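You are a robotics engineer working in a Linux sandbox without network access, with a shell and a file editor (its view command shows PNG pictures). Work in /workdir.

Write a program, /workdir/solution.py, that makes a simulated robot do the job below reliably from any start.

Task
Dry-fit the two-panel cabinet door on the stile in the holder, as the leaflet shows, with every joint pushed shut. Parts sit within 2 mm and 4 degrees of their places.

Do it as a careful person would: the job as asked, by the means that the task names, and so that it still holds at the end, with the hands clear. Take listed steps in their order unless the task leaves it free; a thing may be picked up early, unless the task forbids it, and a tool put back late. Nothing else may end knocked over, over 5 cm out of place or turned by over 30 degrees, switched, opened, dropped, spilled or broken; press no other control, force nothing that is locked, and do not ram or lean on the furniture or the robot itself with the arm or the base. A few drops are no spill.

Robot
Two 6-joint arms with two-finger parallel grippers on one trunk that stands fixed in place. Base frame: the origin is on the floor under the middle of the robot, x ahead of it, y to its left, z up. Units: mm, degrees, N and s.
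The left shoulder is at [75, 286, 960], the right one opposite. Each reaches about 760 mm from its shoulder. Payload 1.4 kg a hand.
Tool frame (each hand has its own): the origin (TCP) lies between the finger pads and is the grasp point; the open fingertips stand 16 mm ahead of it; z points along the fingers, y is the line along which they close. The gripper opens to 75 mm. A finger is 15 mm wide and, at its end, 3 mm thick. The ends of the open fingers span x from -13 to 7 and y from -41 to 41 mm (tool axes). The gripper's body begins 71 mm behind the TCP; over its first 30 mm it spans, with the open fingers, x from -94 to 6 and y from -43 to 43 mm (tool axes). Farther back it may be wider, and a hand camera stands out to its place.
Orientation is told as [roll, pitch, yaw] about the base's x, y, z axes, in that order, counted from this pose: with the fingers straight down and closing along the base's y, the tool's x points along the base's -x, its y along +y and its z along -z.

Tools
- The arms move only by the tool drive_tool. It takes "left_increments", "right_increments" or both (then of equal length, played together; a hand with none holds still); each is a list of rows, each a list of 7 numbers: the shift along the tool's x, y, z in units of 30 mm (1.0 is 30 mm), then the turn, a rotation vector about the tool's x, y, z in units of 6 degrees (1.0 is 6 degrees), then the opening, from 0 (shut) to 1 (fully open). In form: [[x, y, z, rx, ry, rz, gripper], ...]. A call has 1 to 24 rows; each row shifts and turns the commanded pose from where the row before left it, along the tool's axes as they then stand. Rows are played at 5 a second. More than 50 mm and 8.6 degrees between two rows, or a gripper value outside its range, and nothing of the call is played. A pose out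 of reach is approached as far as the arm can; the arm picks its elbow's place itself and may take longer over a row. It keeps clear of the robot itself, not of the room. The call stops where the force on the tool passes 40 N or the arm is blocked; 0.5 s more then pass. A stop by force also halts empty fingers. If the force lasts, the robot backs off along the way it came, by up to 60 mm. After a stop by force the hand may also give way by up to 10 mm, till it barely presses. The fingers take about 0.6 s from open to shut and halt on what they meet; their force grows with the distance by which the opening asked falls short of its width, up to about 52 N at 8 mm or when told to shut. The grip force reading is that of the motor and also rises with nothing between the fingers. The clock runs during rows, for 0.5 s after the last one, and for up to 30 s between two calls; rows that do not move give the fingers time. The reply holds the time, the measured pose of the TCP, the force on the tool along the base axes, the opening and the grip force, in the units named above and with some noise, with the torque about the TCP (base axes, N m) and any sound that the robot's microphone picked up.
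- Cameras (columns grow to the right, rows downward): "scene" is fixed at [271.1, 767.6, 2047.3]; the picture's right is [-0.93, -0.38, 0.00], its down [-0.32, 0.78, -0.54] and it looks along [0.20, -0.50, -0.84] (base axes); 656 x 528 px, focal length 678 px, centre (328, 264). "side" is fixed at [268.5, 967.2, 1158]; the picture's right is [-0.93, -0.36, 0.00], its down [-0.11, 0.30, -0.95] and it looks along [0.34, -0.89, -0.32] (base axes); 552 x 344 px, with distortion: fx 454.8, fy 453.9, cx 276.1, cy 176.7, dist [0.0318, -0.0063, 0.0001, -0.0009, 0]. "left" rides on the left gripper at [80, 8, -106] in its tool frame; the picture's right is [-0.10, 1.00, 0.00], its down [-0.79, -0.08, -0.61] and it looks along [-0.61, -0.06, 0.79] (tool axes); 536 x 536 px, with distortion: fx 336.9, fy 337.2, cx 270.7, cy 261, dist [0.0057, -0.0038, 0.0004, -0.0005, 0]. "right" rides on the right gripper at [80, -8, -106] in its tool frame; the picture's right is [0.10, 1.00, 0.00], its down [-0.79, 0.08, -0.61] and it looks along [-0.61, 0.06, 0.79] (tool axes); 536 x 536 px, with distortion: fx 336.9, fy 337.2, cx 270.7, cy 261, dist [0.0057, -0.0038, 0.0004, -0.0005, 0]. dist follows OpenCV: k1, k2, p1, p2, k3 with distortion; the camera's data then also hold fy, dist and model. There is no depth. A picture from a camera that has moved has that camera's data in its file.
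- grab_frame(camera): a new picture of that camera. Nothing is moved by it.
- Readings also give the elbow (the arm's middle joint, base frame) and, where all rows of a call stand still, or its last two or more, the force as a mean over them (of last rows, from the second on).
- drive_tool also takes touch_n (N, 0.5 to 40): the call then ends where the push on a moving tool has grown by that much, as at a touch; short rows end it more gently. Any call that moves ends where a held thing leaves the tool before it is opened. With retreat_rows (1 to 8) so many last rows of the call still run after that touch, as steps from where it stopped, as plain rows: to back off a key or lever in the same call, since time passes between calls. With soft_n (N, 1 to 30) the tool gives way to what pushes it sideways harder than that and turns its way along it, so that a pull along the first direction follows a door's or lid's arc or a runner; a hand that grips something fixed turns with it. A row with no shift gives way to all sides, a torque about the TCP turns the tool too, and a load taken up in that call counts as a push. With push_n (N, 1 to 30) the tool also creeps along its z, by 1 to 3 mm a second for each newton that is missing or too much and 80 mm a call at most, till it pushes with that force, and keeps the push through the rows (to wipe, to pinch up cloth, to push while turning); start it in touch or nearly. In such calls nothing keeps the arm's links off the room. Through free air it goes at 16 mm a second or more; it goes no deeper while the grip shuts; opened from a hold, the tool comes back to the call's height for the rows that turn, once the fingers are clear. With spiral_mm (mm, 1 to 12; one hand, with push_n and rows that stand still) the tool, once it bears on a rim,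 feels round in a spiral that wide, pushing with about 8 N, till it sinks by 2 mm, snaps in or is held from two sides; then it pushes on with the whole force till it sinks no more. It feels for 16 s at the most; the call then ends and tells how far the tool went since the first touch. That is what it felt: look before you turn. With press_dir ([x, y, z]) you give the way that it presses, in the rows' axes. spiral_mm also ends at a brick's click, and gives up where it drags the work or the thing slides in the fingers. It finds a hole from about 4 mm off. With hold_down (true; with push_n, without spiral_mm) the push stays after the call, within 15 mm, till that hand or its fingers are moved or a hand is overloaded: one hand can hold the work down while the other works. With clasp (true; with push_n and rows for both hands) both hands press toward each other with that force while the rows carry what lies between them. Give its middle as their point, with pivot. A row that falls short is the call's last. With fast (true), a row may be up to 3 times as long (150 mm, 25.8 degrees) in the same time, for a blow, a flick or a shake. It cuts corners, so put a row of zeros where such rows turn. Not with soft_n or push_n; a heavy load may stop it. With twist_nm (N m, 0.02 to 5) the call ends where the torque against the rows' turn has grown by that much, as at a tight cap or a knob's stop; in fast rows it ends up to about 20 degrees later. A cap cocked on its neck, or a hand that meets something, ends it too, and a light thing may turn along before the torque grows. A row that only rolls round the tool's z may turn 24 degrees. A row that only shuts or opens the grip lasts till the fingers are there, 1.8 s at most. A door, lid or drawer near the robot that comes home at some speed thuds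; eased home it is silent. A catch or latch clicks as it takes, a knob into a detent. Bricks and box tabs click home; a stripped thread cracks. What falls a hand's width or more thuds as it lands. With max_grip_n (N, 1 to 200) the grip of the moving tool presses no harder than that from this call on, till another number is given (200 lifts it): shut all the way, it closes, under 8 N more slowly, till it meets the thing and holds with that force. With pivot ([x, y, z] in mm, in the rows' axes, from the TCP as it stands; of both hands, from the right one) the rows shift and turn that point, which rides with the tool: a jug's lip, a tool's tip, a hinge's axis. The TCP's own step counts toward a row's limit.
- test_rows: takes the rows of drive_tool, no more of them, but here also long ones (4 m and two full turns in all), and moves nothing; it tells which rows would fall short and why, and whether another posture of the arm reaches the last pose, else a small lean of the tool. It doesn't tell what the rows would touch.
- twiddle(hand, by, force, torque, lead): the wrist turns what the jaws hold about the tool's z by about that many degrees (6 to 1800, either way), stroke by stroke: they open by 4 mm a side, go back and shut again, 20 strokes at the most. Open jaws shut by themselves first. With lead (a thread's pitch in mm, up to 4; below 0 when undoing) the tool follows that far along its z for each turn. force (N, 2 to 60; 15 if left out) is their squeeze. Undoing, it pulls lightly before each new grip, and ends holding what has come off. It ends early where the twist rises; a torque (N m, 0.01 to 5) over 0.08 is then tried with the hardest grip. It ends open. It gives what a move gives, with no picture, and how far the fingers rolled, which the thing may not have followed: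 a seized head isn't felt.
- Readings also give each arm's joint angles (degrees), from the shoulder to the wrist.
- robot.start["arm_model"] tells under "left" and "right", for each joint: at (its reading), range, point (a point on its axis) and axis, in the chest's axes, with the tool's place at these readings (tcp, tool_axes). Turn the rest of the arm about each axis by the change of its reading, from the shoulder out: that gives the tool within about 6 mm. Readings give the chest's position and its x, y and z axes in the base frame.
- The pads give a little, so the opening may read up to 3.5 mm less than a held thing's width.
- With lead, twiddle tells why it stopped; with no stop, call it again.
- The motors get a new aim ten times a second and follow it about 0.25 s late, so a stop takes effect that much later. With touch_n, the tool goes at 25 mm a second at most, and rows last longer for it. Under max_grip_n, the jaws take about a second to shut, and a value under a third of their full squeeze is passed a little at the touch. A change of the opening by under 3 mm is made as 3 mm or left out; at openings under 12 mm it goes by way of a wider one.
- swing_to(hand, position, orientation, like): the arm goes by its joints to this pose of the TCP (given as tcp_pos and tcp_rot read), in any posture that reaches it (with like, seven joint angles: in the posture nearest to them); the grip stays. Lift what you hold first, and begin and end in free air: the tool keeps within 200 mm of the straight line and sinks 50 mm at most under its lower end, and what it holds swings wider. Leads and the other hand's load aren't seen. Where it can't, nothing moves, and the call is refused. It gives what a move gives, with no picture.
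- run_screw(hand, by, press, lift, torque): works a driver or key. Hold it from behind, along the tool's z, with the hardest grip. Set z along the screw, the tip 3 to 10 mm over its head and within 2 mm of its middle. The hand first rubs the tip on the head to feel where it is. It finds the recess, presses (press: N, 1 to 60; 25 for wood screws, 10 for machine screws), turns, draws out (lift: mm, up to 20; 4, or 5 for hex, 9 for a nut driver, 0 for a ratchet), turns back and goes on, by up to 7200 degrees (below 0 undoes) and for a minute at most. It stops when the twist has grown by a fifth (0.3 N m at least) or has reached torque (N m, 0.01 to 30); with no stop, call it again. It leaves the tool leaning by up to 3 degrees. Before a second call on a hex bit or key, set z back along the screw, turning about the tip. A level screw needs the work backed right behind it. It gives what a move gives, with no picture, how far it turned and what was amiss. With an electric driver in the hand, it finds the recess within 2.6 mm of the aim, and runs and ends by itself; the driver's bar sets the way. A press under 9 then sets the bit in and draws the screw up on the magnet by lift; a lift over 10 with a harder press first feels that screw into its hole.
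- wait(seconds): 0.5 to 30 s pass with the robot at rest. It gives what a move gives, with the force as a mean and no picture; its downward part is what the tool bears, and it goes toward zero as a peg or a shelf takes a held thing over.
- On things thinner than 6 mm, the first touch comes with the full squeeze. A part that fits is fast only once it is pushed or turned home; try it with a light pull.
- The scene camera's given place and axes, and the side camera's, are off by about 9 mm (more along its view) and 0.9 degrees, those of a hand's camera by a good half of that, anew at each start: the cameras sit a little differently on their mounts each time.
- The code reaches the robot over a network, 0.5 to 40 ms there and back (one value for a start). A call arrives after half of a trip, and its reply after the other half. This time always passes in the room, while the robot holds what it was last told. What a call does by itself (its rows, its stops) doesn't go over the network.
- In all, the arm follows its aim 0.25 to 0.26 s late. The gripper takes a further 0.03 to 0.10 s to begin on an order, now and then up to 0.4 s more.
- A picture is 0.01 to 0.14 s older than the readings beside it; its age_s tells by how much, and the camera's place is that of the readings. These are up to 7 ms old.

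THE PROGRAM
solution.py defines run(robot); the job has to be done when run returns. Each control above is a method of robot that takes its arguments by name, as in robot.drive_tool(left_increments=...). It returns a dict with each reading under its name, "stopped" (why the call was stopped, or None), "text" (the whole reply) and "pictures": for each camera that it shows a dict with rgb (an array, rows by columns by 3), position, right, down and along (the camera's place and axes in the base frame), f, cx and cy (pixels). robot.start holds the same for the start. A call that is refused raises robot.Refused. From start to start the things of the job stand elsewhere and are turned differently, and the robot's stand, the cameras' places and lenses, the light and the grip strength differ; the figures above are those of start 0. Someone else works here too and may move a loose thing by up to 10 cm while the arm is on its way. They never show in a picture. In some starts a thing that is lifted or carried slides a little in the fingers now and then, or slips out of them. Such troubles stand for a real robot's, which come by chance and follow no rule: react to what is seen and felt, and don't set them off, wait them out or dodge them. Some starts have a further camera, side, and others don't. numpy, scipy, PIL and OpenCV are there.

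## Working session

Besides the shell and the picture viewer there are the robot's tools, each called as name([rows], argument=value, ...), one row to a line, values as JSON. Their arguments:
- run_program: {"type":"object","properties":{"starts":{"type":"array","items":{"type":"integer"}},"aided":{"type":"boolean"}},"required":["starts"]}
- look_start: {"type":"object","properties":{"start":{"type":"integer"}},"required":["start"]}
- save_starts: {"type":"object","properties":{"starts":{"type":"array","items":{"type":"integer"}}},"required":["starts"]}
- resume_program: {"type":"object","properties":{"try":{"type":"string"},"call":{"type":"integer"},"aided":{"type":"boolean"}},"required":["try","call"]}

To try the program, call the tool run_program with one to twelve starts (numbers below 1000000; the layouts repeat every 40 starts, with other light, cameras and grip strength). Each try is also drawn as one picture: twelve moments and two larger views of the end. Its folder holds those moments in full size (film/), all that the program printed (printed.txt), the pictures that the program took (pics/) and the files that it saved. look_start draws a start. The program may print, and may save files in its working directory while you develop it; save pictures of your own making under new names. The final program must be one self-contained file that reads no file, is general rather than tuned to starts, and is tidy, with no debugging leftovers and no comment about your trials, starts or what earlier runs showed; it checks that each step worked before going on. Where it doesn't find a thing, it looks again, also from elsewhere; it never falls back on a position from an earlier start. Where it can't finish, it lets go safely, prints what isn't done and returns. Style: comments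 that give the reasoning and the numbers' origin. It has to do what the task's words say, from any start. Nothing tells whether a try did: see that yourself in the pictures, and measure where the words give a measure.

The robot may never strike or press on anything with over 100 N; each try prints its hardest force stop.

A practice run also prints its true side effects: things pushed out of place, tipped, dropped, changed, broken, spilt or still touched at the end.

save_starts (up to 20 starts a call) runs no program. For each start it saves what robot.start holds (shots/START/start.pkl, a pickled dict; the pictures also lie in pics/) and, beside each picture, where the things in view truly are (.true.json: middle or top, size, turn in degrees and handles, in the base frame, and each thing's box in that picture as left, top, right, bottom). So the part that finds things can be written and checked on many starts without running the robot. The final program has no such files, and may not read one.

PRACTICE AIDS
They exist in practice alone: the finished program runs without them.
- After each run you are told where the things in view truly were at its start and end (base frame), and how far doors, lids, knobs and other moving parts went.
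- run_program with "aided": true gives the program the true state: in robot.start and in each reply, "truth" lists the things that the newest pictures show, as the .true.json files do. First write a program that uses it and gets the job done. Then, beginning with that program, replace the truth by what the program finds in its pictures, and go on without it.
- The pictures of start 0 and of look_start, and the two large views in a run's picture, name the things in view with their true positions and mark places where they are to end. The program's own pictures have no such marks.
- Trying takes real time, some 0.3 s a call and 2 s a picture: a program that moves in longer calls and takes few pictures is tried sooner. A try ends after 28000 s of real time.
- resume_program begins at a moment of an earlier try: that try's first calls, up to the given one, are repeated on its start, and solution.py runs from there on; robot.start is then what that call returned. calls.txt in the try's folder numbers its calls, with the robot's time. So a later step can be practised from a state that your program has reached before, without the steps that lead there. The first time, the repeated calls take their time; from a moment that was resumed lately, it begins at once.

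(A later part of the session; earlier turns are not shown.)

```bash
cd /workdir; cat src/j_fitting.py
```

```text
# ---------------------------------------------------------------------------
# Putting a part into its seat, and pushing it home
# ---------------------------------------------------------------------------

SHUT = 0.9                              # a joint with a smaller gap (mm) is taken as shut
NEARLY = 1.4                            # the last pushes on the upper stile shut such a gap below
FORCES = (18, 27, 35, 41)               # push fits take up to about 25 N; the robot stops at 40
FLANK = np.array([5.4, 0, 2])           # on the straight side of the shut fingers
# What the pictures cannot resolve is searched for, a little way along and across the door.
SEARCH = ((0, 0), (0, 0), (0, 1.5), (0, -1.5), (1.5, 0), (-1.5, 0))
FEELING = (0, 2.2, -2.2, 4.4, -4.4)     # a groove catches a panel's edge from 1.9 mm off
DAB = 7.5                               # how far a panel is set in: its bevel takes 4 mm
LEDGE = 8.6                             # the depth of the stile's groove, on whose ends a panel may catch


class NoGroove(Setback):
    """A panel's corner has not found its groove."""


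def look_at_joint(cell, freedom, least=0.42):
    """Both hand cameras look, so that neither has to judge a distance along its line of sight."""
    standing = cell.door and cell.door[0] not in freedom.members
    return cell.locate(cell.arms, [freedom] + (cell.rocking() if standing else []), 16, least)


def lower_edge(arm, way):
    """The two ends of the held part's lower edge, in the tool's frame."""
    half, up = way.seat.kind.shape.half, np.sign(way.seat.T[2, 2])
    return apply(inv(way.flip @ arm.grasp), [(s * half[0], 0, -half[2] * up) for s in (-1, 1)])


def line_up(cell, arm, way, offset):
    """Brings the part's lower edge to just above where it goes in."""
    seat = way.seat
    beyond = seat.kind.shape.half[1] * 0.65 if seat.wedge else 0
    for height in (7, 4, 4, 4, 4):
        views = look_at_joint(cell, cell.in_jaws(arm))
        if height == 7 and seat.kind.lopsided and groove_contrast(cell, views, arm.held) < -0.06:
            arm.grasp = TWIST @ arm.grasp
            arm.carry()
            raise Setback(f"the {arm.held.name} has its groove on the other side")
        goal = shift(*offset) @ way.tool(arm.grasp, seat.entry + height, way.tilt, beyond)
        ends = lower_edge(arm, way)
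        off = apply(arm.tool(), ends) - apply(goal, ends)
        say('line', height, off.ravel())
        if height == 4 and norm(off[:, :2]).max() < 1.0 and np.abs(off[:, 2]).max() < 3:
            return
        arm.settle(goal, 0.8, points=ends)


def entered(cell, arm, seat, depth, within=8):
    """Looks whether the held part is so deep in its seat at both ends; beside it, it is 13 mm off."""
    look_at_joint(cell, cell.in_jaws(arm))
    misses = seat.misses(arm.held.T)
    say('entered', misses.ravel(), arm.force, np.array([cell.lean(r) for r in seat.rails]))
    return misses[:, 2].max() < seat.entry - depth and np.abs(misses[:, :2]).max() < within


def swinging(heights, amplitude):
    """Steps down through the heights, to and fro along the door, and ends in the middle."""
    return shift(0, amplitude * (-1) ** np.arange(len(heights)) * (heights > heights[-1]), heights)


def plug_in(cell, arm, way, offset):
    """Lowers a part onto its tapered tenons; tells whether it went past their tips."""
    seat, part = way.seat, arm.held
    goal = shift(*offset) @ way.tool(arm.grasp, seat.entry - 3, 0)
    arm.move(goal, speed=3)
    say('down', seat.misses(part.T).ravel(), arm.force)
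    if seat.misses(part.T)[:, 2].max() > seat.entry - 3.5:
        if len(seat.joints) > 1:        # pressed harder it would only tilt, so it is rubbed on
            path = shift(np.sin(2 * np.arange(9))) @ swinging(np.linspace(2, 0, 9), np.linspace(2, 5.5, 9))
            arm.through(list(arm.solve(path @ goal)[0]), 4, force=-1.5 * Z)
            say('rubbed', seat.misses(part.T).ravel(), arm.force)
        else:
            arm.shove(4, 6, sway=sway(seat))
    return entered(cell, arm, seat, 2)


def feel_for_groove(arm, corner, dabs, free):
    """Dabs a corner of the held panel down at one place after the other, until it sinks in."""
    for above, below in dabs:
        arm.settle(above, 0.9, 3, [corner], free)
        say('above', (apply(arm.tool(), corner) - apply(above, corner)))
        for force in (0, 1.2):          # on its bevel it needs a little push
            arm.move(below, speed=3, force=-force * Z, point=corner)
            sunk = DAB + (apply(below, corner) - apply(arm.tool(), corner))[2]
            say('dab', force, (apply(arm.tool(), corner) - apply(below, corner)), arm.force)
            if not 1.2 < sunk < 4.5:
                break
        if sunk > 3:
            return below
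        arm.move(above, speed=4)
    raise NoGroove


def corners_in(cell, arm, way, offset):
    """Sets a panel's corners into their grooves one after the other, as each rail sways by itself."""
    ends, level = lower_edge(arm, way), shift(*offset) @ way.tool(arm.grasp, way.seat.entry, way.lean)
    choices = []
    for (first, second), cant in itertools.product((ends, ends[::-1]), (7, 4.5, 0)):
        low = apply(level, first)
        along = unit(apply(level, second) - low)
        canted = tipped(level, np.cross(along, Z), cant, low)
        cost = strain(arm, shift(z=[[4], [-DAB]]) @ canted, arm.width, cell.obstacles(arm.held))[0]
        choices.append((min(cost, 2) - cant / 7, first, second, low, along, canted))
    _, first, second, low, along, canted = min(choices, key=lambda choice: choice[0])
    say('cant', np.array([c[0] for c in choices]))
    # Each corner comes down a little inward, clear of the floor of its groove, and along the
    # panel's lean, so that its face clears the groove's near wall.
    slope = min(way.lean / 24, 0.9) * np.array([0.5, 1.5])
    sunk = feel_for_groove(arm, first, [shift(*1.8 * along) @ shift(across + slope, 0, [4, -DAB]) @ canted
                                        for across in FEELING], True)
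    motion = shift(*-2.8 * along) @ sunk @ inv(canted)
    feel_for_groove(arm, second, [
        tipped(motion @ np.array([canted, level]), np.cross(along, X),
               (across + slope - slope[1])[:, None] / 121 / DEG, apply(motion, low))
        for across in FEELING], False)


def sink_in(cell, arm, way):
    """Sets a panel deeper into its grooves' mouth, so that it cannot jump out when it is let go.

    It binds the sooner, the more it leans against the rails. So these are drawn along toward the
    robot, and it is righted as far as the arm reaches.
    """
    seat, drawn = way.seat, min(way.lean, 4.5)
    for lean in np.linspace(drawn, way.lean, 10):
        depth = min(4.5 + 0.9 / np.tan(max(lean - drawn, 1) * DEG), 14)     # bevel, and 0.9 mm of play
        goal = shift(-120 * drawn * DEG, 0, 14 - depth) @ way.tool(arm.grasp, seat.entry - 14, lean)
        if arm.solve(goal)[1] > 5:
            break
    arm.move(goal, speed=2, force=-0.7 * Z)
    for rail in seat.rails:
        cell.set_lean(rail, drawn)
    if inside := entered(cell, arm, seat, 4 - way.lean / 15, 7):
        way.hold = seat.misses(arm.held.T)[:, 2].max()
    say('sunk in', lean, depth, way.hold, log6(inv(goal) @ arm.tool()))
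    return inside


def slide_in(cell, arm, way, offset):
    """Lowers a panel past its bevel into both grooves, and then on as far as the hand can go."""
    seat = way.seat
    try:
        corners_in(cell, arm, way, offset)
    except (NoGroove, NoWay):
        return False
    if not entered(cell, arm, seat, 4 - way.lean / 15, 5):
        return False
    if way.hold > seat.entry - 14:
        return sink_in(cell, arm, way)
    for heights in np.split(np.linspace(seat.entry - 14, way.hold, 10), [2, 4]):
        arm.through([arm.solve(way.tool(arm.grasp, height, 0))[0] for height in heights], 8)
        say('slid', seat.misses(arm.held.T).ravel(), arm.force)
        height = seat.misses(arm.held.T)[:, 2].max()
        if height > heights[-1] + 8:    # the hand cants it; let go, it goes on by itself
            way.hold = min(height, seat.entry - 7.5)
            arm.move(way.tool(arm.grasp, way.hold, 0), speed=3)
            return entered(cell, arm, seat, 4, 5)
    return True


def stand_up(cell, arm, way):
    """Rights a part that leans in the mouth of its seat, so that it slides home.

    For that the jaws open to a loose fork: it need not be in line with the part, so it gets farther.
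    """
    part, upright = arm.held, shift(z=way.hold) @ way.tool(arm.grasp, 0, -1)
    angles, near_tip = np.arange(0, 41, 5), apply(upright, 16 * Z) - X * arm.gripped / 2
    forks = 5 + arm.gripped * np.cos(angles * DEG) + (part.kind.way_out(arm.grasp) - 10) * np.sin(angles * DEG)
    goals = (tipped(upright, unit(np.cross(upright[:3, 2], X)), angles[:, None], near_tip)
             @ shift(y=(forks - arm.gripped) / 2 * np.sign(upright[0, 1])))
    best = np.argmax(np.minimum(arm.solve(goals)[1], 10))
    arm.relax()
    arm.held, part.T = None, shift(z=way.hold) @ way.seat.upright @ way.flip
    arm.jaws(forks[best])
    arm.move(goals[best], speed=3)
    for rail in way.seat.rails:
        cell.set_lean(rail, 0)
    say('stood up', angles[best], forks[best], log6(inv(goals[best]) @ arm.tool()), arm.solve(goals[best])[1])


def release(cell, arm, way):
    """A panel drops out of the way by itself; from other parts the hand draws back.

    The arm first stops bearing the weight, or a finger under the part would lever it up again.
    """
    part = arm.held
    if part.shape is PANEL and way.hold > way.seat.entry - 20:
        stand_up(cell, arm, way)
    else:
        arm.held = None
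        arm.relax()
    if part.shape is PANEL:
        arm.jaws(50)
    else:
        draw_back(arm, part)


def wedge_in(cell, arm, way, offset):
    """Sets the tilted stile's foot into the holder, draws it against the blocks and rights it.

    The arm is too soft to press by overshooting, so it is told the forces: down, and to the side.
    """
    seat, ends = way.seat, lower_edge(arm, way)

    def go(stages, down, aside):
        path, _ = arm.solve(np.array([shift(*offset) @ way.tool(arm.grasp, seat.entry - depth, tilt, beyond)
                                      for depth, tilt, beyond in stages]))
        arm.through(list(path), 8, force=aside * way.toward - down * Z, point=ends.mean(0))
        say('wedge', np.array(stages[-1]), seat.misses(arm.held.T).ravel(), arm.force, arm.width)

    go([(2, way.tilt, 0.65 * seat.kind.shape.half[1])], 1, 0)
    go([(3, way.tilt, 0)], 2, 3)
    go([(4, tilt, 0) for tilt in np.linspace(way.tilt, way.lean, 4)], 1, 1.5)
    depth = min(seat.entry - way.hold, 10)
    go([(7, way.lean, 0), (depth, way.lean, 0)], *(1.5, 1) if way.lean else (0, 0))
    if not entered(cell, arm, seat, 3, 5):
        return False
    # The end blocks are lower than those at the sides, and leave a millimetre of play.
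    offset = offset * Y
    arm.settle(shift(*offset) @ way.tool(arm.grasp, seat.entry - depth, way.lean), 0.7, points=ends,
               free=False)
    if way.lean:                        # let go with both lower edges in, it rights itself
        return True
    go([(15, 0, 0), (21, 0, 0)], 0, 0)
    if not entered(cell, arm, seat, 16, 5):
        return False
    go([(seat.entry, 0, 0)], 0, 0)
    return True


def sway(seat):
    """How much a push may swing across the door: a fraction of a newton tips the rails."""
    return 0.25 if seat.rails else 1.0


def coaxing(seat, part):
    """The sideways force that frees a loose fit: toward its lower end, and against its tilt."""
    ends, up = seat.misses(part.T)[:, 2], part.T[:3, 2] * np.sign(part.T[2, 2])
    force = seat.T[:3, 0] * np.clip((ends[0] - ends[1]) / 2, -4, 4) - X * np.clip(40 * up[0], -3, 3)
    return 0 * Z if seat.joints or seat.rails else force


def push_home(cell, arm, way):
    """Pushes a gripped part down to where it is to be let go, unless it slides in the jaws."""
    seat, part, grasp = way.seat, arm.held, arm.grasp
    for count, force in enumerate(seat.pushes):
        gap = seat.misses(part.T)[:, 2].max() - way.hold
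        if gap < SHUT + count / 2 or norm(log6(inv(grasp) @ arm.grasp)[:3]) > 3.5:
            break
        arm.shove(min(gap, 14), force, aside=coaxing(seat, part), sway=sway(seat))
        say('push', force, seat.misses(part.T).ravel(), arm.force, 'give %.1f' % arm.give(arm.q))
        look_at_joint(cell, cell.in_jaws(arm, 3))
        say('   seen', seat.misses(part.T).ravel(), log6(inv(grasp) @ arm.grasp), np.array([cell.lean(r) for r in seat.rails]))
    # A rail can swivel on its tenon; it is left square, for the panels' sake. Others are left upright.
    if seat.rails and abs(cell.lean(seat.rails[0])) > 1.5:
        arm.move(seat.upright @ inv(seat.T) @ arm.tool(), speed=3)
    askew = log6(inv(seat.T @ way.flip) @ part.T)[5] * part.T[2, 2]
    if abs(askew) > 1.2 and part.name == "rail":
        arm.move(about(part.T[:3, 3], rz(-askew)) @ arm.tool(), speed=3)
        say('square', askew, log6(inv(seat.T @ way.flip) @ part.T))


def in_seat(seat, part, mm):
    """A part in its seat can slide up and down, rock a little, and has some play."""
    half = seat.kind.shape.half
    foot = part.T @ shift(z=(10 - half[2]) * np.sign(part.T[2, 2]))
    rock = min(1.5, mm / half[0] / DEG)
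    return Freedom([part], foot, [0.5, 0.3, mm, 1.0, rock, min(1.0, 0.3 / half[0] / DEG)])


def viewpoints(cell, part):
    """Moves one hand's camera after the other, for as long as a part is not seen well enough.

    A panel has to be seen face on: from aside, the edges of its bevel run together.
    """
    sheet = part.shape is PANEL
    if not sheet:
        yield None
    for arm in sorted(cell.arms, key=lambda arm: -arm.side * part.T[1, 3]):
        with contextlib.suppress(Setback):
            cell.watch(arm, apply(part.T, part.shape.vertices) + 3 * Z, across=[2 * Y, Z] * sheet,
                       fresh=[] if sheet else [arm.q])
            yield arm


def follow_down(cell, way, part):
    """Finds a loose-fitting part that was let go: it may have slid home, part way, or not at all."""
    seat, perched = way.seat, part.T
    for _ in viewpoints(cell, part):
        part.T, results = seat.T @ way.flip, []         # there it would hide the most of the door
        views = [cell.view(arm) for arm in cell.arms]
        cell.look(cell.arms, cell.rocking() if cell.door else (), 24, views, widths=(1, 2, 4))
        for height in (None, *np.arange(0, seat.misses(perched)[:, 2].max() + 4, 8)):
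            part.T = perched if height is None else seat.T @ shift(z=height) @ way.flip
            fit = Fit(views, [part], cell.bodies, [in_space(part, 3, 4) if height is None
                                                   else in_seat(seat, part, 3)], 12)
            results.append((fit.evidence([part]) * (0.9 if height is None else 1), part.T))
        evidence, part.T = max(results, key=lambda result: result[0])
        say('followed', np.array([e for e, _ in results]), seat.misses(part.T).ravel())
        if evidence > 0:
            return
        part.T = perched
    cell.lose(part)
    raise Setback(f"the {part.name} is gone from its seat")


def give_up_on(cell, seat, part):
    """A part that sticks, or is perched on its seat, has to come out again."""
    cell.door[:] = [other for other in cell.door if other is not part]
    part.jammed = max(seat.entry + 12 - seat.misses(part.T)[:, 2].min(), 12)
    raise Setback(f"the {seat.name} has not gone into its seat")


def fit_part(cell, plan, part):
    arm, way, seat = plan.arm, plan.way, plan.way.seat
    half = seat.kind.shape.half
    mouth = seat.T[:3, 3] + Z * (seat.entry - half[2])
    cell.attend(arm, [way.tool(arm.grasp, seat.entry + 16, way.tilt), way.tool(arm.grasp, way.hold, way.lean)],
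                mouth + corners((-half[0], 0, 3), (half[0], 0, 25)) @ cell.holder.T[:3, :3].T,
                part.shape is PANEL)
    insert = plug_in if seat.joints else wedge_in if seat.wedge else slide_in
    for along, across in SEARCH:
        offset = cell.holder.T[:3, :3] @ (along, across, 0)
        line_up(cell, arm, way, offset)
        above = arm.tool()
        if insert(cell, arm, way, offset):
            break
        arm.move(shift(z=above[2, 3] - arm.tool()[2, 3] + 3) @ arm.tool())
    else:
        raise Setback(f"the {part.name} does not go in")
    if not way.lean:
        with contextlib.suppress(Setback):
            push_home(cell, arm, way)
    release(cell, arm, way)
    part.examined = True
    if not seat.joints:
        follow_down(cell, way, part)
        if seat.flip(part) is None:
            give_up_on(cell, seat, part)
    cell.seat(seat, part, way.flip)


def lowest_tip(R):
    """The point of the shut fingertips that bears when the hand is so turned.

    It is set a little short, as the tips' end holds better on a narrow top than their flank.
    """
    tip = corners((-4.5, -2.5, 16), (3.5, 2.5, 16))
    low = np.exp(-(R @ tip.T)[..., 2, :] / 0.5)
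    return (low / low.sum(-1, keepdims=True)) @ tip


def press_pose(cell, arm, seat, point, force):
    """The cheapest way to set the shut fingers on a point, and the tool's point that bears."""
    part = seat.part
    heading, pitch, roll = grid(range(-90, 91, 15), [*range(0, 76, 6), 90], range(-90, 91, 30))
    level = pitch == 90
    R = rz(heading) @ ry(-pitch) @ DOWN @ rz((roll - heading) * ~level)
    bearing = np.where(level[:, None], FLANK, lowest_tip(R))
    T = pose(R, point - (R @ bearing[..., None])[..., 0])
    q, leeway = arm.solve(np.array([shift(z=14) @ T, shift(z=-8) @ T]))
    # Closing across the door, the tips would be narrow enough to sink into a mortise.
    i = np.flatnonzero((leeway.min(0) > 8) & (np.abs(R[:, 0, 1]) < 0.75))
    gap = body_gap(arm.balls(q[1, i], 0), ARM_RADII, cell.obstacles(*cell.door))
    door = body_gap(arm.balls(q[0, i], 0), ARM_RADII, cell.door) - 10
    give = arm.give(q[1, i])
    # On a swaying, narrow edge only the level flank stays put, but it makes the arm very soft.
    skids = bool(seat.rails) * (part.shape.half[1] < 6 or force < 5) * 3 * np.abs(R[i, 0, 2])
    cost = np.full(len(T), np.inf)
    cost[i] = (np.where(level[i], 1.2, pitch[i] / 40 + skids) + np.abs(roll[i]) / 300 + give / 10
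               + np.maximum(force - LONGEST_LEAD / give, 0) / 8
               + cramp(np.minimum(gap, 2 * door), leeway.min(0)[i]))
    best = cost.argmin()
    return cost[best], T[best], bearing[best]


def lowered(seat, part, x, by):
    """Where the part is if it has gone down at x; a long one then turns about its other end."""
    if len(seat.joints) < 2 or not x:
        return shift(z=-by) @ part.T
    return part.T @ about(-x * X, ry(by / (2 * x) / DEG * np.sign(part.T[2, 2])))


def press(cell, seat, x, forces):
    """Presses on a part's top at x along it, harder and harder, until that joint has gone down.

    A door that leans is first drawn upright, by the friction of a light touch.
    """
    part = seat.part

    def spot(T=None):
        return apply(upward(part.T if T is None else T), (x, 0, part.shape.half[2]))

    def gap():
        return np.interp(x, part.shape.half[0] * np.array([-1, 1]), seat.misses(part.T)[:, 2])

    def look(mm):
        look_at_joint(cell, in_seat(seat, part, mm))
        part.T = seat.snap(part.T)

    def right_door():
        astray = (spot() - spot(seat.upright))[0]
        if seat.rails and abs(astray) > (4 if max(forces) > 1 else 1.5):
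            arm.move(shift(-astray) @ arm.tool(), speed=3, force=-2 * Z, point=bearing)
            say('righted', astray)

    options = [(*press_pose(cell, arm, seat, spot(), np.median(forces)), arm) for arm in cell.arms]
    cost, T, bearing, arm = min(options, key=lambda option: option[0])
    if np.isinf(cost):
        raise NoWay("no hand reaches where the part has to be pressed")
    start, stroke = gap(), 7 if seat.joints else 30
    cell.shut(arm)
    cell.attend(arm, [shift(z=14) @ T, T], spot() + corners((0, -25, 2), (0, 25, 20)))
    for height in (6, 3):
        look(1.5)
        T[:3, 3] = spot() - T[:3, :3] @ bearing
        arm.settle(shift(z=height) @ T, points=[bearing])
    arm.move(shift(z=-2) @ T, speed=3)
    for force in forces:
        right_door()
        before = apply(arm.tool(), bearing)[2]
        arm.shove(np.clip(gap(), 0, stroke), force, bearing, coaxing(seat, part), sway(seat))
        sunk = max(before - apply(arm.tool(), bearing)[2], 0)
        part.T = lowered(seat, part, x, np.clip(gap(), 0, sunk))
        look(1.5 + sunk / 2)
        astray = apply(arm.tool(), bearing) - spot()
        say('press', arm.name, x, force, 'give %.1f pitch %.0f sunk %.1f' % (arm.give(arm.q), angle_between(T[:3, 2], -Z), sunk), seat.misses(part.T).ravel(), astray, np.array([cell.lean(r) for r in seat.rails]))
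        if gap() < max(SHUT, start - 7 if len(seat.joints) > 1 else 0) or norm(astray[:2]) > 7:
            break
    right_door()
    arm.retreat(shift(z=20) @ arm.tool())


def joggle(cell, seat):
    """Frees the upper stile where it has caught on a panel's corner or on a tenon's tip.

    Pressing would only wedge it. It is pinched lightly, lifted, and let down swinging along the door.
    """
    part = seat.part
    options = [(*pick_options(cell, arm, part, 8), arm) for arm in cell.arms]
    costs, approaches, arm = min(options, key=lambda option: option[0].min())
    if np.isinf(costs.min()):
        raise NoWay(f"no hand can pinch the {seat.name}")
    grasp, approach = part.kind.grasps[costs.argmin()], approaches[costs.argmin()]
    say('joggle', arm.name, '%.1f' % costs.min(), log6(grasp.T), vars(approach))

    def goal():
        return approach.pose(arm, part.T, grasp)

    arm.jaws(approach.opening(grasp.width))
    cell.attend(arm, [goal() @ shift(z=-grasp.approach), goal()],
                apply(upward(part.T), corners((-50, -20, 2), (50, 20, 20)) + part.shape.half * Z), True)
    close_in(cell, arm, goal, grasp.approach, lambda mm: [in_seat(seat, part, 2), *cell.rocking()])
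    path = swinging(np.linspace(14, 0, 14), 3) @ seat.T @ inv(part.T) @ arm.tool()
    arm.jaws(0, PINCHING)
    say('pinched', arm.width)
    arm.move(path[0], speed=3, force=part.kind.weight * Z)
    say('raised', log6(inv(path[0]) @ arm.tool()), true(cell, part.name))
    arm.through(list(arm.solve(path[1:])[0]), 3, force=part.kind.weight * Z / 2)
    say('let down', log6(inv(path[-1]) @ arm.tool()), true(cell, part.name))
    part.T = seat.T @ shift(z=3 * seat.T[2, 2])
    arm.relax()
    arm.jaws(approach.opening(grasp.width))
    arm.retreat(goal() @ shift(z=-grasp.approach))


def stroke_free(cell, seat, force):
    """Frees a panel that has caught on its groove's end: the fingertips drag its foot off that.

    They hold better on its face than the grooves do. Under them the door gives way by 4 mm.
    """
    ends = seat.misses(seat.part.T)[:, 2]
    downhill = upward(seat.T)[:3, 0] * np.sign(ends[0] - ends[1])
    away = np.cross(Z, downhill) * -np.sign(downhill[1])
    heading, dip, roll = grid(range(-45, 46, 15), (15, 25, 35), range(-180, 180, 45))
    R = rz(heading) @ ry(dip - 90) @ DOWN @ rz(roll)
    T = pose(R, seat.T[:3, 3] - 35 * Z - 15 * downhill - 3 * away - R @ (16 * Z))
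    poses = np.array([T @ shift(z=-40), shift(*-12 * away) @ T, shift(*30 * downhill - 12 * away) @ T])
    costs = np.array([strain(arm, poses, 0, cell.obstacles()) + np.abs(heading) / 60 for arm in cell.arms])
    if np.isinf(costs.min()):
        raise NoWay(f"no hand reaches the {seat.name}")
    index, best = np.unravel_index(costs.argmin(), costs.shape)
    arm, T = cell.arms[index], T[best]
    say('stroke free', arm.name, force, heading[best], dip[best], roll[best], costs.min())
    cell.park(arm.other)
    cell.shut(arm)
    cell.travel(arm, T @ shift(z=-40))
    cell.look([arm], cell.rocking())
    arm.move(T, speed=6)
    arm.move(shift(*4 * away) @ T, speed=3, force=force * away, point=TIPS)
    say('leaning', (arm.tool() - T)[:3, 3], arm.force, true(cell, 'panel'))
    arm.move(shift(*4 * away + 15 * downhill) @ T, speed=4, force=force * (away + 0.7 * downhill), point=TIPS)
    say('stroked', (arm.tool() - T)[:3, 3], arm.force, true(cell, 'panel'))
    arm.relax()
    arm.retreat(arm.tool() @ shift(z=-40))


def likeliest_rest(cell, seat, arm):
    """Tries each way in which a panel can rest, lest one edge of its bevel be taken for the other."""
    part, view, results = seat.part, cell.view(arm), []
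    ends = np.array(grid(*[(0, LEDGE / 2, LEDGE)] * 2)).T
    for a, b in [seat.misses(part.T)[:, 2], *ends[[0, 2, 4, 5, 6, 7]]]:
        freedoms = [*cell.rocking(), Freedom([view], view.T, arm.camera_doubt())]
        part.T = seat.T @ shift(z=(a + b) / 2) @ about(-PANEL.half * Z, ry((a - b) / 121 / DEG))
        fit = Fit([view], cell.fixed, cell.bodies, [in_seat(seat, part, 1), *freedoms], 14)
        evidence = fit.evidence(None)
        fit.place(0 * fit.x)
        results.append((evidence, part.T))
    say('rests', np.array([e for e, _ in results]))
    return max(results, key=lambda result: result[0])[1]


def inspect(cell, seat):
    """Measures how far a part stands proud of its seat."""
    part, seen = seat.part, False
    for arm in viewpoints(cell, part):
        with contextlib.suppress(Setback):
            if part.shape is PANEL:
                part.T = likeliest_rest(cell, seat, arm)
            look_at_joint(cell, in_seat(seat, part, 1.2 if part.shape is PANEL else 2.5),
                          0.65 if part.shape is STILE else 0.5)
            say('seated', seat.name, seat.misses(part.T).ravel(), np.array([cell.lean(r) for r in seat.rails]), true(cell, 'panel') * (part.shape is PANEL))
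            if seat.flip(part) is not None:
                gaps, part.T = seat.gaps(part.T), seat.snap(part.T)
                return gaps
            seen = True
    if seen:
        give_up_on(cell, seat, part)
    cell.lose(part)
    raise Setback(f"the {part.name} is not in its seat")


def drive_home(cell, seat):
    """Presses on a part until all its joints are shut, and leaves the door upright.

    Tells the widest gap that is left. A panel has 3 mm of room under the upper stile. That stile
    stands 150 mm above where the door leans from, so it may lean by about a degree only.
    """
    last, sheet = seat is cell.seats[-1], seat.kind is PANEL_KIND
    allowed = 2.5 if sheet else SHUT if last else NEARLY
    for count in range(12 if last else 8 if sheet else 3 if seat.wedge else 6):
        gaps = inspect(cell, seat)
        # Loose fits may catch on a groove's end, or on a tenon's tip 19.5 mm up.
        if sheet and 4 < gaps.max() < LEDGE + 6 and count % 3 < 2:
            stroke_free(cell, seat, 2 + count / 2)
        elif last and 4 < gaps.max() < 24 and count % 4 < 3:
            joggle(cell, seat)
        elif gaps.max() > allowed and not seat.joints:
            press(cell, seat, 0, (3, 5, 8))
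        elif gaps.max() > allowed:
            # Pressed at an end, a stile may just see-saw about a tight joint in its middle.
            joint = 1 if last and count % 2 == 0 and gaps[1] > 2 else gaps.argmax()
            press(cell, seat, seat.joints[joint], FORCES)
        elif seat.rails and abs(np.mean([*map(cell.lean, seat.rails)])) > (1.0 if last else ASKEW):
            press(cell, seat, 0, [1])
        else:
            return gaps.max()
    return inspect(cell, seat).max()
```

```bash
cd /workdir; cat src/i_skills.py
```

```text
# ---------------------------------------------------------------------------
# Taking a part, and passing it from hand to hand
# ---------------------------------------------------------------------------

PINCHING = 6                            # a grip (N) that lifts a part but lets it follow its guides
TIPS = np.array([0, 0, 14.0])           # the point of the shut fingers that pushes things along


def clamp(arm, part, width):
    """Shuts the jaws and, if they close on the part, notes how it must now lie between them."""
    before = part.T
    arm.jaws(0)
    if not -4.5 < arm.width - width < 2.5:
        raise Setback(f"the jaws did not close on the {part.name}")
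    arm.other.held, part.carrier, part.examined, part.jammed = None, None, False, 0
    arm.held, arm.grasp, arm.gripped, arm.failures = part, squared(inv(before) @ arm.tool()), width, 0


def glance(cell, arm):
    """The hand's own camera mostly tells well enough how a part lies in its jaws."""
    fit = cell.look([arm], [cell.in_jaws(arm)], 20)
    arm.held.examined = fit.support([arm.held])[0] > GOOD


def check_grip(cell, arm):
    """The other hand looks at a held part from the side, as it may have slid far in the jaws."""
    part, results = arm.held, []
    with contextlib.suppress(NoWay):
        gap = cell.gaps(arm, arm.q)
        arm.move(shift(-25 * (8 < gap < 40), 0, 40 * (gap < 40)) @ arm.tool())
    with contextlib.suppress(NoWay):
        cell.watch(arm.other, apply(part.T, part.shape.vertices), across=arm.tool()[:3, ::2].T,
                   ranges=(260, 340, 420))
    views, grasp = [cell.view(hand) for hand in cell.arms], arm.grasp
    for x, z, angle in zip(*grid(*[(0, -30, 30)] * 3)):
        arm.grasp = tipped(grasp, grasp[:3, 1], angle) @ shift(x, 0, z)
        if (np.abs(apply(arm.grasp, PINCH)) < part.shape.half + 10).all():
            fit = Fit(views, [part], cell.bodies, [cell.in_jaws(arm, 12, 12)]
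                      + [in_space(view, 1.5, 0.4) for view in views], 45)
            wrong = part.kind.lopsided and groove_contrast(cell, views, part) < -0.06
            results.append((fit.evidence([part]), inv(part.T @ TWIST if wrong else part.T) @ arm.tool()))
            good = fit.support()[0] > GOOD + 0.1
            fit.place(0 * fit.x)
            if good:
                break
    arm.grasp = max(results, key=lambda result: result[0], default=(0, grasp))[1]
    say('check grip', np.array([e for e, _ in results]), log6(inv(grasp) @ arm.grasp))
    part.examined = cell.look(cell.arms, [cell.in_jaws(arm)], 12, views).found
    if not part.examined:
        arm.grasp = grasp
        arm.carry()


def close_in(cell, arm, goal, approach, freedoms, least=0.38):
    """Brings the fingers to a goal in two stages, each after a look; trays show only faintly."""
    for stop, mm, reach in ((approach - 21, 8, 30), (0, 2, 10)):
        cell.locate([arm], freedoms(mm), reach, least)
        off = log6(inv(goal()) @ arm.tool())[:3]
        if norm(off[:2]) > 3:
            arm.move(goal() @ shift(z=off[2]))
        arm.settle(goal() @ shift(z=-stop))


def reach_for(cell, arm, part, grasp, approach):
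    """Brings the open jaws round a loose part."""
    def goal():
        return approach.pose(arm, part.T, grasp)

    cell.park(arm.other)
    arm.jaws(approach.opening(grasp.width))
    cell.travel(arm, goal() @ shift(z=-grasp.approach))
    cell.group(part)[0].examined = False        # until the close look has borne it out
    close_in(cell, arm, goal, grasp.approach, lambda mm: cell.loose(part, mm))
    cell.group(part)[0].examined = True


def take(cell, plan, part):
    arm, grasp = plan.arm, plan.grasp
    reach_for(cell, arm, part, grasp, plan.approach)
    lift = shift(z=max(part.kind.lift, part.jammed))
    lifted = lift @ plan.approach.pose(arm, part.T, grasp)
    if part.jammed and part.shape is PANEL:     # gripped hard, it would bind and lift the rails
        arm.jaws(0, PINCHING)
        arm.move(lifted, speed=5)
        part.T = lift @ part.T
    clamp(arm, part, grasp.width)
    say('clamped', arm.width, log6(inv(grasp.T) @ arm.grasp))
    arm.move(lifted)
    glance(cell, arm)
    say('lifted', part.examined, part.T[:3, 3], part.T[:3, 0], part.T[:3, 2], [t for t in true(cell, part.name) if norm(t[0] - part.T[:3, 3]) < 60])


def hand_over(cell, plan, part):
    giver, taker, taken = plan.arm, plan.arm.other, plan.taken
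    if ball_gap(giver.balls(giver.solve(plan.meeting @ giver.grasp)[0]), ARM_RADII,
                taker.balls(), ARM_RADII) < 60:
        cell.park(taker)
    cell.travel(giver, plan.meeting @ giver.grasp)
    taker.jaws(min(taken.width + 16, OPEN))
    cell.travel(taker, part.T @ taken.T @ shift(z=-taken.approach))
    close_in(cell, taker, lambda: part.T @ taken.T, taken.approach,
             lambda mm: [in_space(part, mm, mm / 2)], 0.56)
    clamp(taker, part, taken.width)
    draw_back(giver, part)
    glance(cell, taker)


def put_down(cell, arm):
    """Lays the held part on a free spot of the bench, as flat as the grasp allows."""
    part, count = arm.held, 3000
    R = (rz(cell.rng.uniform(0, 360, count)) @ rx(15 * cell.rng.integers(24, size=count))
         @ ry(90 * cell.rng.integers(4, size=count)))
    places = cell.holder.T[:3, 3] + cell.rng.uniform((-190, -500, 0), (100, 500, 0), (count, 3))
    places[:, 2] = TABLE + np.abs(R[:, 2]) @ part.shape.half
    T = pose(R, places)
    q, leeway = arm.solve(np.array([T, shift(z=30) @ T]) @ arm.grasp)
    i = np.flatnonzero(leeway.min(0) > 5)
    room = body_gap(apply(T[i], part.kind.balls), part.kind.radii, cell.obstacles(part), bench=False)
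    gap = body_gap(arm.balls(q[0, i], arm.width + 14), ARM_RADII, cell.obstacles(part))
    cost = places[i, 2] / 5 - room / 20 + cramp(np.minimum(gap, room - 8), leeway.min(0)[i])
    if not np.isfinite(cost).any():
        raise Setback(f"there is no room to put the {part.name} down")
    goal = T[i[cost.argmin()]] @ arm.grasp
    cell.park(arm.other)
    cell.travel(arm, shift(z=30) @ goal)
    arm.move(shift(z=-2) @ goal, speed=4)
    arm.held, part.examined = None, False
    arm.relax()
    draw_back(arm, part)


def draw_back(arm, part):
    arm.jaws(arm.width + 15)
    arm.retreat(arm.tool() @ shift(z=-part.kind.way_out(arm.grasp) - 3))


def rakes(cell, part):
    """Ways to hook a finger behind a stile's nearer end and to draw that toward the shoulder.

    Each has a cost, the arm, its opening and its poses, and the stile's new place: pushed at its
    end, it turns about a point 75 mm beyond its middle. With the jaws open, the hand gets farther.
    """
    middle, outline = part.T[:3, 3], apply(part.T, STILE.vertices) - part.T[:3, 3]
    # The holder stays put, the stand can be pushed back, and the door's own parts may be nudged.
    others = [body for body in cell.bodies if body.shape in (BLOCK, LEAFLET)]
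    heading, dip, roll, depth, clear = grid(range(-40, 41, 10), (34, 40, 46, 54, 63, 75),
                                            range(-120, 121, 30), (8, 13), (3, 6, 9, 13))
    for (opening, end, length), arm in itertools.product(((0, 160, 65), (40, 171, 45), (50, 171, 45)), cell.arms):
        sight, along = middle - (60, 300 * arm.side, 0), unit(part.T[:3, 0] * (1, 1, 0))
        along, away = (way * np.sign(way @ sight) for way in (along, np.cross(Z, along)))
        edge = middle - end * along + away * (outline @ away).max() + Z * outline[:, 2].max()
        turned = about(middle + 75 * along, rz(np.linspace(0, length / 5, 4) * np.cross(along, away)[2])) @ part.T
        room = body_gap(apply(turned, part.kind.balls), part.kind.radii, others, bench=False)
        R = rz(np.arctan2(away[1], away[0]) / DEG + heading) @ ry(dip - 90) @ DOWN @ rz(roll)
        slope = np.arctan2(-R[:, 2, 2], R[:, :, 2] @ away)      # of the fingers, across the stile
        behind = depth / np.tan(slope) + clear / np.sin(slope)
        T = (pose(R, edge + np.outer(behind, away) - np.outer(depth, Z) - R @ TIPS)
             @ shift(y=-opening / 2 * np.sign(R[:, :, 1] @ (away + Z))))
        path = pose(EYE, np.outer(np.linspace(0, -length, 5), away))[:, None] @ T
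        cost = (strain(arm, np.array([T @ shift(z=-45), T @ shift(z=-20), T]), opening, cell.obstacles())
                + strain(arm, path[::2], opening, cell.obstacles(part)) + behind / 40 - depth / 12)
        if np.isfinite(cost).any() and room.min() >= min(room[0] - 2, 5):
            yield cost.min() + opening / 40, arm, opening, path[:, cost.argmin()], turned[-1]


def rake(cell, part):
    """A stile that no hand gets in line with is drawn nearer, and turned to point at the robot."""
    if not (options := list(itertools.islice(rakes(cell, part), 2))):
        raise NoWay("no hand gets behind the stile")
    _, arm, opening, path, place = min(options, key=lambda option: option[0])
    say('rake %.1f' % _, arm.name, opening, log6(part.T), log6(path[0]), true(cell, 'stile'))
    hands, way = inv(part.T) @ path, unit((path[-1] - path[0])[:3, 3])
    cell.park(arm.other)
    cell.shut(arm)
    arm.jaws(opening)
    cell.travel(arm, path[0] @ shift(z=-45))
    part.examined = False
    close_in(cell, arm, lambda: part.T @ hands[0], 45, lambda mm: cell.loose(part, mm))
    say('hooked', (arm.tool() - part.T @ hands[0])[:3, 3], arm.force, true(cell, 'stile'))
    for stand in [body for body in cell.bodies if body.shape is STAND]:
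        cell.displaced.setdefault(stand, stand.T)
    arm.through(list(arm.solve(part.T @ hands)[0]), 6, point=TIPS, force=0.7 * (way - Z))
    say('raked', (arm.tool() - part.T @ hands[-1])[:3, 3], arm.force)
    arm.retreat(shift(*6 * (Z - way)) @ arm.tool() @ shift(z=-45))
    part.T = place
    cell.park(arm)
    cell.lose(part)                     # it may also have tipped over


# ---------------------------------------------------------------------------
# Sliding the stand round where no hand gets in line with its panels, and back again
# ---------------------------------------------------------------------------

GRIP_RADIUS = 75.0      # of the stand's friction on the bench: 50 if spread evenly, 90 at the corners
IN_PLACE = 0.85         # of the 50 mm and 30 degrees that the stand may end out of place
# Grips on a panel's upright edges, deep enough to hold when they come at a slant.
HANDLES = np.array([flip @ T for flip in HALF_TURNS[:2] for T, _, _ in
                    grips(1, [(42, 0, z) for z in (0, 30, 58)], fan(-X, 1, (-6, -20, -35)), 3)])


class Stroke:
    """A push with the shut fingertips along `way` at a spot on the stand's side, in the stand's frame.

    The stand turns about a fixed pivot through the poses `path`, and the hand turns with it.
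    """

    def __init__(self, spot, way, length):
        self.spot, self.way, self.length, lever = spot, way, length, np.cross(spot, way)[2]
        pivot, angle = np.cross(Z, way) * GRIP_RADIUS ** 2 / lever, length * lever / (GRIP_RADIUS ** 2 + lever ** 2)
        self.path = about(pivot, rz(np.linspace(0, angle / DEG, 5)))

    def short_of(self, hand):
        return shift(*-22 * self.way) @ hand

    def choose_hand(self, cell, stand):
        """The cost of this push, with the arm and the hand's pose that are best for it."""
        group = cell.group(stand)
        others, places = cell.obstacles(*group), stand.T @ self.path
        heading, dip, roll = grid(np.arctan2(self.way[1], self.way[0]) / DEG + np.arange(-45, 46, 15),
                                  (25, 35, 45, 60, 75), range(-90, 91, 45))
        R = rz(heading) @ ry(dip - 90) @ DOWN @ rz(roll)
        hands = pose(R, self.spot - R @ TIPS)
        start = stand.T @ self.short_of(hands)
        pushing = np.array([*(places[::2, None] @ hands), places[-1] @ hands @ shift(z=-40)])
        costs = [strain(arm, np.array([start @ shift(z=-40), start]), 0, others + group)
                 + strain(arm, pushing, 0, others) for arm in cell.arms]
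        arm, hand = np.unravel_index(np.argmin(costs), np.shape(costs))
        return np.min(costs) if slides_freely(places, others) else np.inf, cell.arms[arm], hands[hand]

    def play(self, cell, stand, arm, hand):
        cell.park(arm.other)
        cell.shut(arm)
        cell.travel(arm, stand.T @ self.short_of(hand) @ shift(z=-40))
        stand.examined = False
        close_in(cell, arm, lambda: stand.T @ self.short_of(hand), 40, lambda mm: cell.loose(stand, mm))
        places = stand.T @ self.path
        # It takes about 1 N to slide the empty stand.
        arm.through(list(arm.solve(places @ hand)[0]), 6, point=TIPS, force=places[2, :3, :3] @ self.way)
        slide_to(cell, stand, places[-1])
        say('stroke', self.length, log6(stand.T), log6(inv(stand.T @ hand) @ arm.tool()))
        arm.retreat(shift(*-8 * stand.T[:3, :3] @ self.way) @ arm.tool() @ shift(z=-35))


STROKES = [Stroke(STAND.half * (side * EYE[axis] + end * EYE[1 - axis]) + 4 * Z, rz(slant) @ EYE[axis] * -side,
                  length) for axis, side, end, slant, length in itertools.product(
                      (0, 1), (-1, 1), (-0.8, -0.5, -0.2, 0.2, 0.5, 0.8), (-15, 0, 15), (15, 25, 38, 52, 70))]


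def displacement(home, T):
    way = log6(inv(home) @ T)
    return np.maximum(norm(way[..., :2]) / 50, np.abs((way[..., 5] + 90) % 180 - 90) / 30)


def stand_room(places, others):
    rim = np.column_stack(grid(np.linspace(-65, 65, 6), np.linspace(-40, 40, 4), [0]))
    return body_gap(apply(places, rim), np.full(len(rim), 12), others, bench=False)


def slides_freely(places, others):
    room = stand_room(places, others)
    return room.min() >= min(room[0], 6)


def slide_to(cell, stand, T):
    """Notes that the stand has slid to about T; it has to be looked at again."""
    level = pose(rz(np.arctan2(T[1, 0], T[0, 0]) / DEG), (*T[:2, 3], stand.T[2, 3]))
    motion, stand.examined = level @ inv(stand.T), False
    for body in cell.group(stand):
        body.T = motion @ body.T


def plan_drag(cell, stand, home):
    """An arm, a panel and a handle on it, the slant at which that is reached, and the stand's new place."""
    group = cell.group(stand)
    others, slants = cell.obstacles(*group), np.arange(-60, 61, 7.5)
    x, y, angle = cell.rng.normal((-18, 0, 0), (26, 20, 30), (1500, 3)).T
    places = shift(x, y) @ home @ pose(rz(angle))
    places = places[stand_room(places, others) > 8]
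    handles = np.array([inv(stand.T) @ upward(panel.T) @ HANDLES for panel in group[1:]])
    held = {arm: strain(arm, places[None, :, None, None] @ handles, 26, others) for arm in cell.arms}
    # A place is good if all panels are easy to take there, and it is near the old one, or else one
    # push away from the robot brings the stand back.
    pushed = displacement(home, places[:, None] @ np.array([stroke.path[-1] for stroke in STROKES]))
    pushed[places[:, 0, :3] @ np.array([stroke.way for stroke in STROKES]).T < 0.6] = np.inf
    out = displacement(home, places)
    worth = np.minimum(*held.values()).min(2).sum(1) + np.where(
        out < IN_PLACE - 0.05, 0.2 * out, 0.3 + 0.1 * out + np.maximum(pushed.min(1) - 0.5, 0))
    options = []
    for arm in cell.arms:
        first = tipped(stand.T @ handles, Z, slants[:, None, None, None])
        costs = (strain(arm, np.array([first, first @ shift(z=-42)]), 48, cell.obstacles())
                 + (slants[:, None, None] / 90) ** 2 + HANDLES[:, 2, 3] / 600)      # high up, it tips
        for s, p, h in np.argwhere(np.isfinite(costs)):
            way = log6(inv(first[s, p, h]) @ places @ handles[p, h])
            total = costs[s, p, h] + worth + held[arm][:, p, h] / 2 + norm(way * (1, 1, 1, 2, 2, 2)) / 800
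            options += [(total[n], arm, p, h, slants[s], first[s, p, h], way[n]) for n in cheapest(total, 6)]
    for cost, arm, p, h, slant, first, way in sorted(options, key=lambda option: option[0])[:300]:
        path = first @ exp6(np.linspace(0, way, 5))
        swept = np.vstack([tipped(stand.T @ handles[p, h], Z, np.linspace(0, slant, 4)[:, None]), path])
        if slides_freely(swept @ inv(handles[p, h]), others) and np.isfinite(strain(arm, path[:, None], 6, others)):
            say('drag %.2f' % cost, arm.name, p, log6(HANDLES[h]), slant, log6(inv(home) @ path[-1] @ inv(handles[p, h])))
            return arm, group[1 + p], HANDLES[h], slant, path[-1] @ inv(handles[p, h])
    raise NoWay("the stand cannot be slid round")


def bring_round(cell, stand):
    """Pinches a panel's edge at a slant, which turns the stand into line, and drags it by that."""
    arm, panel, handle, slant, place = plan_drag(cell, stand, cell.displaced.setdefault(stand, stand.T))

    def goal():
        return tipped(upward(panel.T) @ handle, Z, slant)

    cell.park(arm.other)
    arm.jaws(48)
    cell.travel(arm, goal() @ shift(z=-42))
    stand.examined = False
    close_in(cell, arm, goal, 42, lambda mm: cell.loose(panel, mm))
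    grip = inv(stand.T) @ upward(panel.T) @ handle
    for opening in (30, 22, 14, 0):
        arm.jaws(opening)
        say('pinch', arm.width, arm.force)
    if abs(arm.width - 5) > 3:
        raise Setback("the jaws did not close on the panel")
    try:
        way = (place @ grip - arm.tool())[:3, 3] * (1, 1, 0)
        arm.move(place @ grip, speed=6, force=way / max(norm(way), 15) * 2)     # 2 N slide it
        arm.relax()
    finally:
        slide_to(cell, stand, arm.tool() @ inv(grip))
    say('dragged', log6(inv(place) @ stand.T), arm.force)
    arm.jaws(26)
    arm.retreat(arm.tool() @ shift(z=-42))


def push_toward(cell, stand, home):
    """Plays the stroke that leaves the stand nearest to its place."""
    best, choice = np.inf, None
    for stroke in STROKES:
        left = displacement(home, stand.T @ stroke.path[-1]) + stroke.length / 300
        if left < min(best, displacement(home, stand.T)):
            cost, arm, hand = stroke.choose_hand(cell, stand)
            if left + cost / 2 < best:
                best, choice = left + cost / 2, (stroke, arm, hand)
    if not choice:
        raise NoWay("no hand reaches where the stand has to be pushed")
    stroke, arm, hand = choice
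    say('poke', '%.2f' % best, arm.name, stroke.length, stroke.way, stroke.spot, log6(hand))
    stroke.play(cell, stand, arm, hand)


def put_back(cell):
    for stand, home in cell.displaced.items():
        for _ in range(5):
            survey(cell)
            if stand not in cell.bodies:
                raise Setback("the stand is not found")
            say('put back', '%.2f' % displacement(home, stand.T), log6(inv(home) @ stand.T))
            if displacement(home, stand.T) < IN_PLACE + 0.04 * cell.setbacks:
                break
            push_toward(cell, stand, home)
        else:
            raise Setback("the stand does not go back to its place")
```

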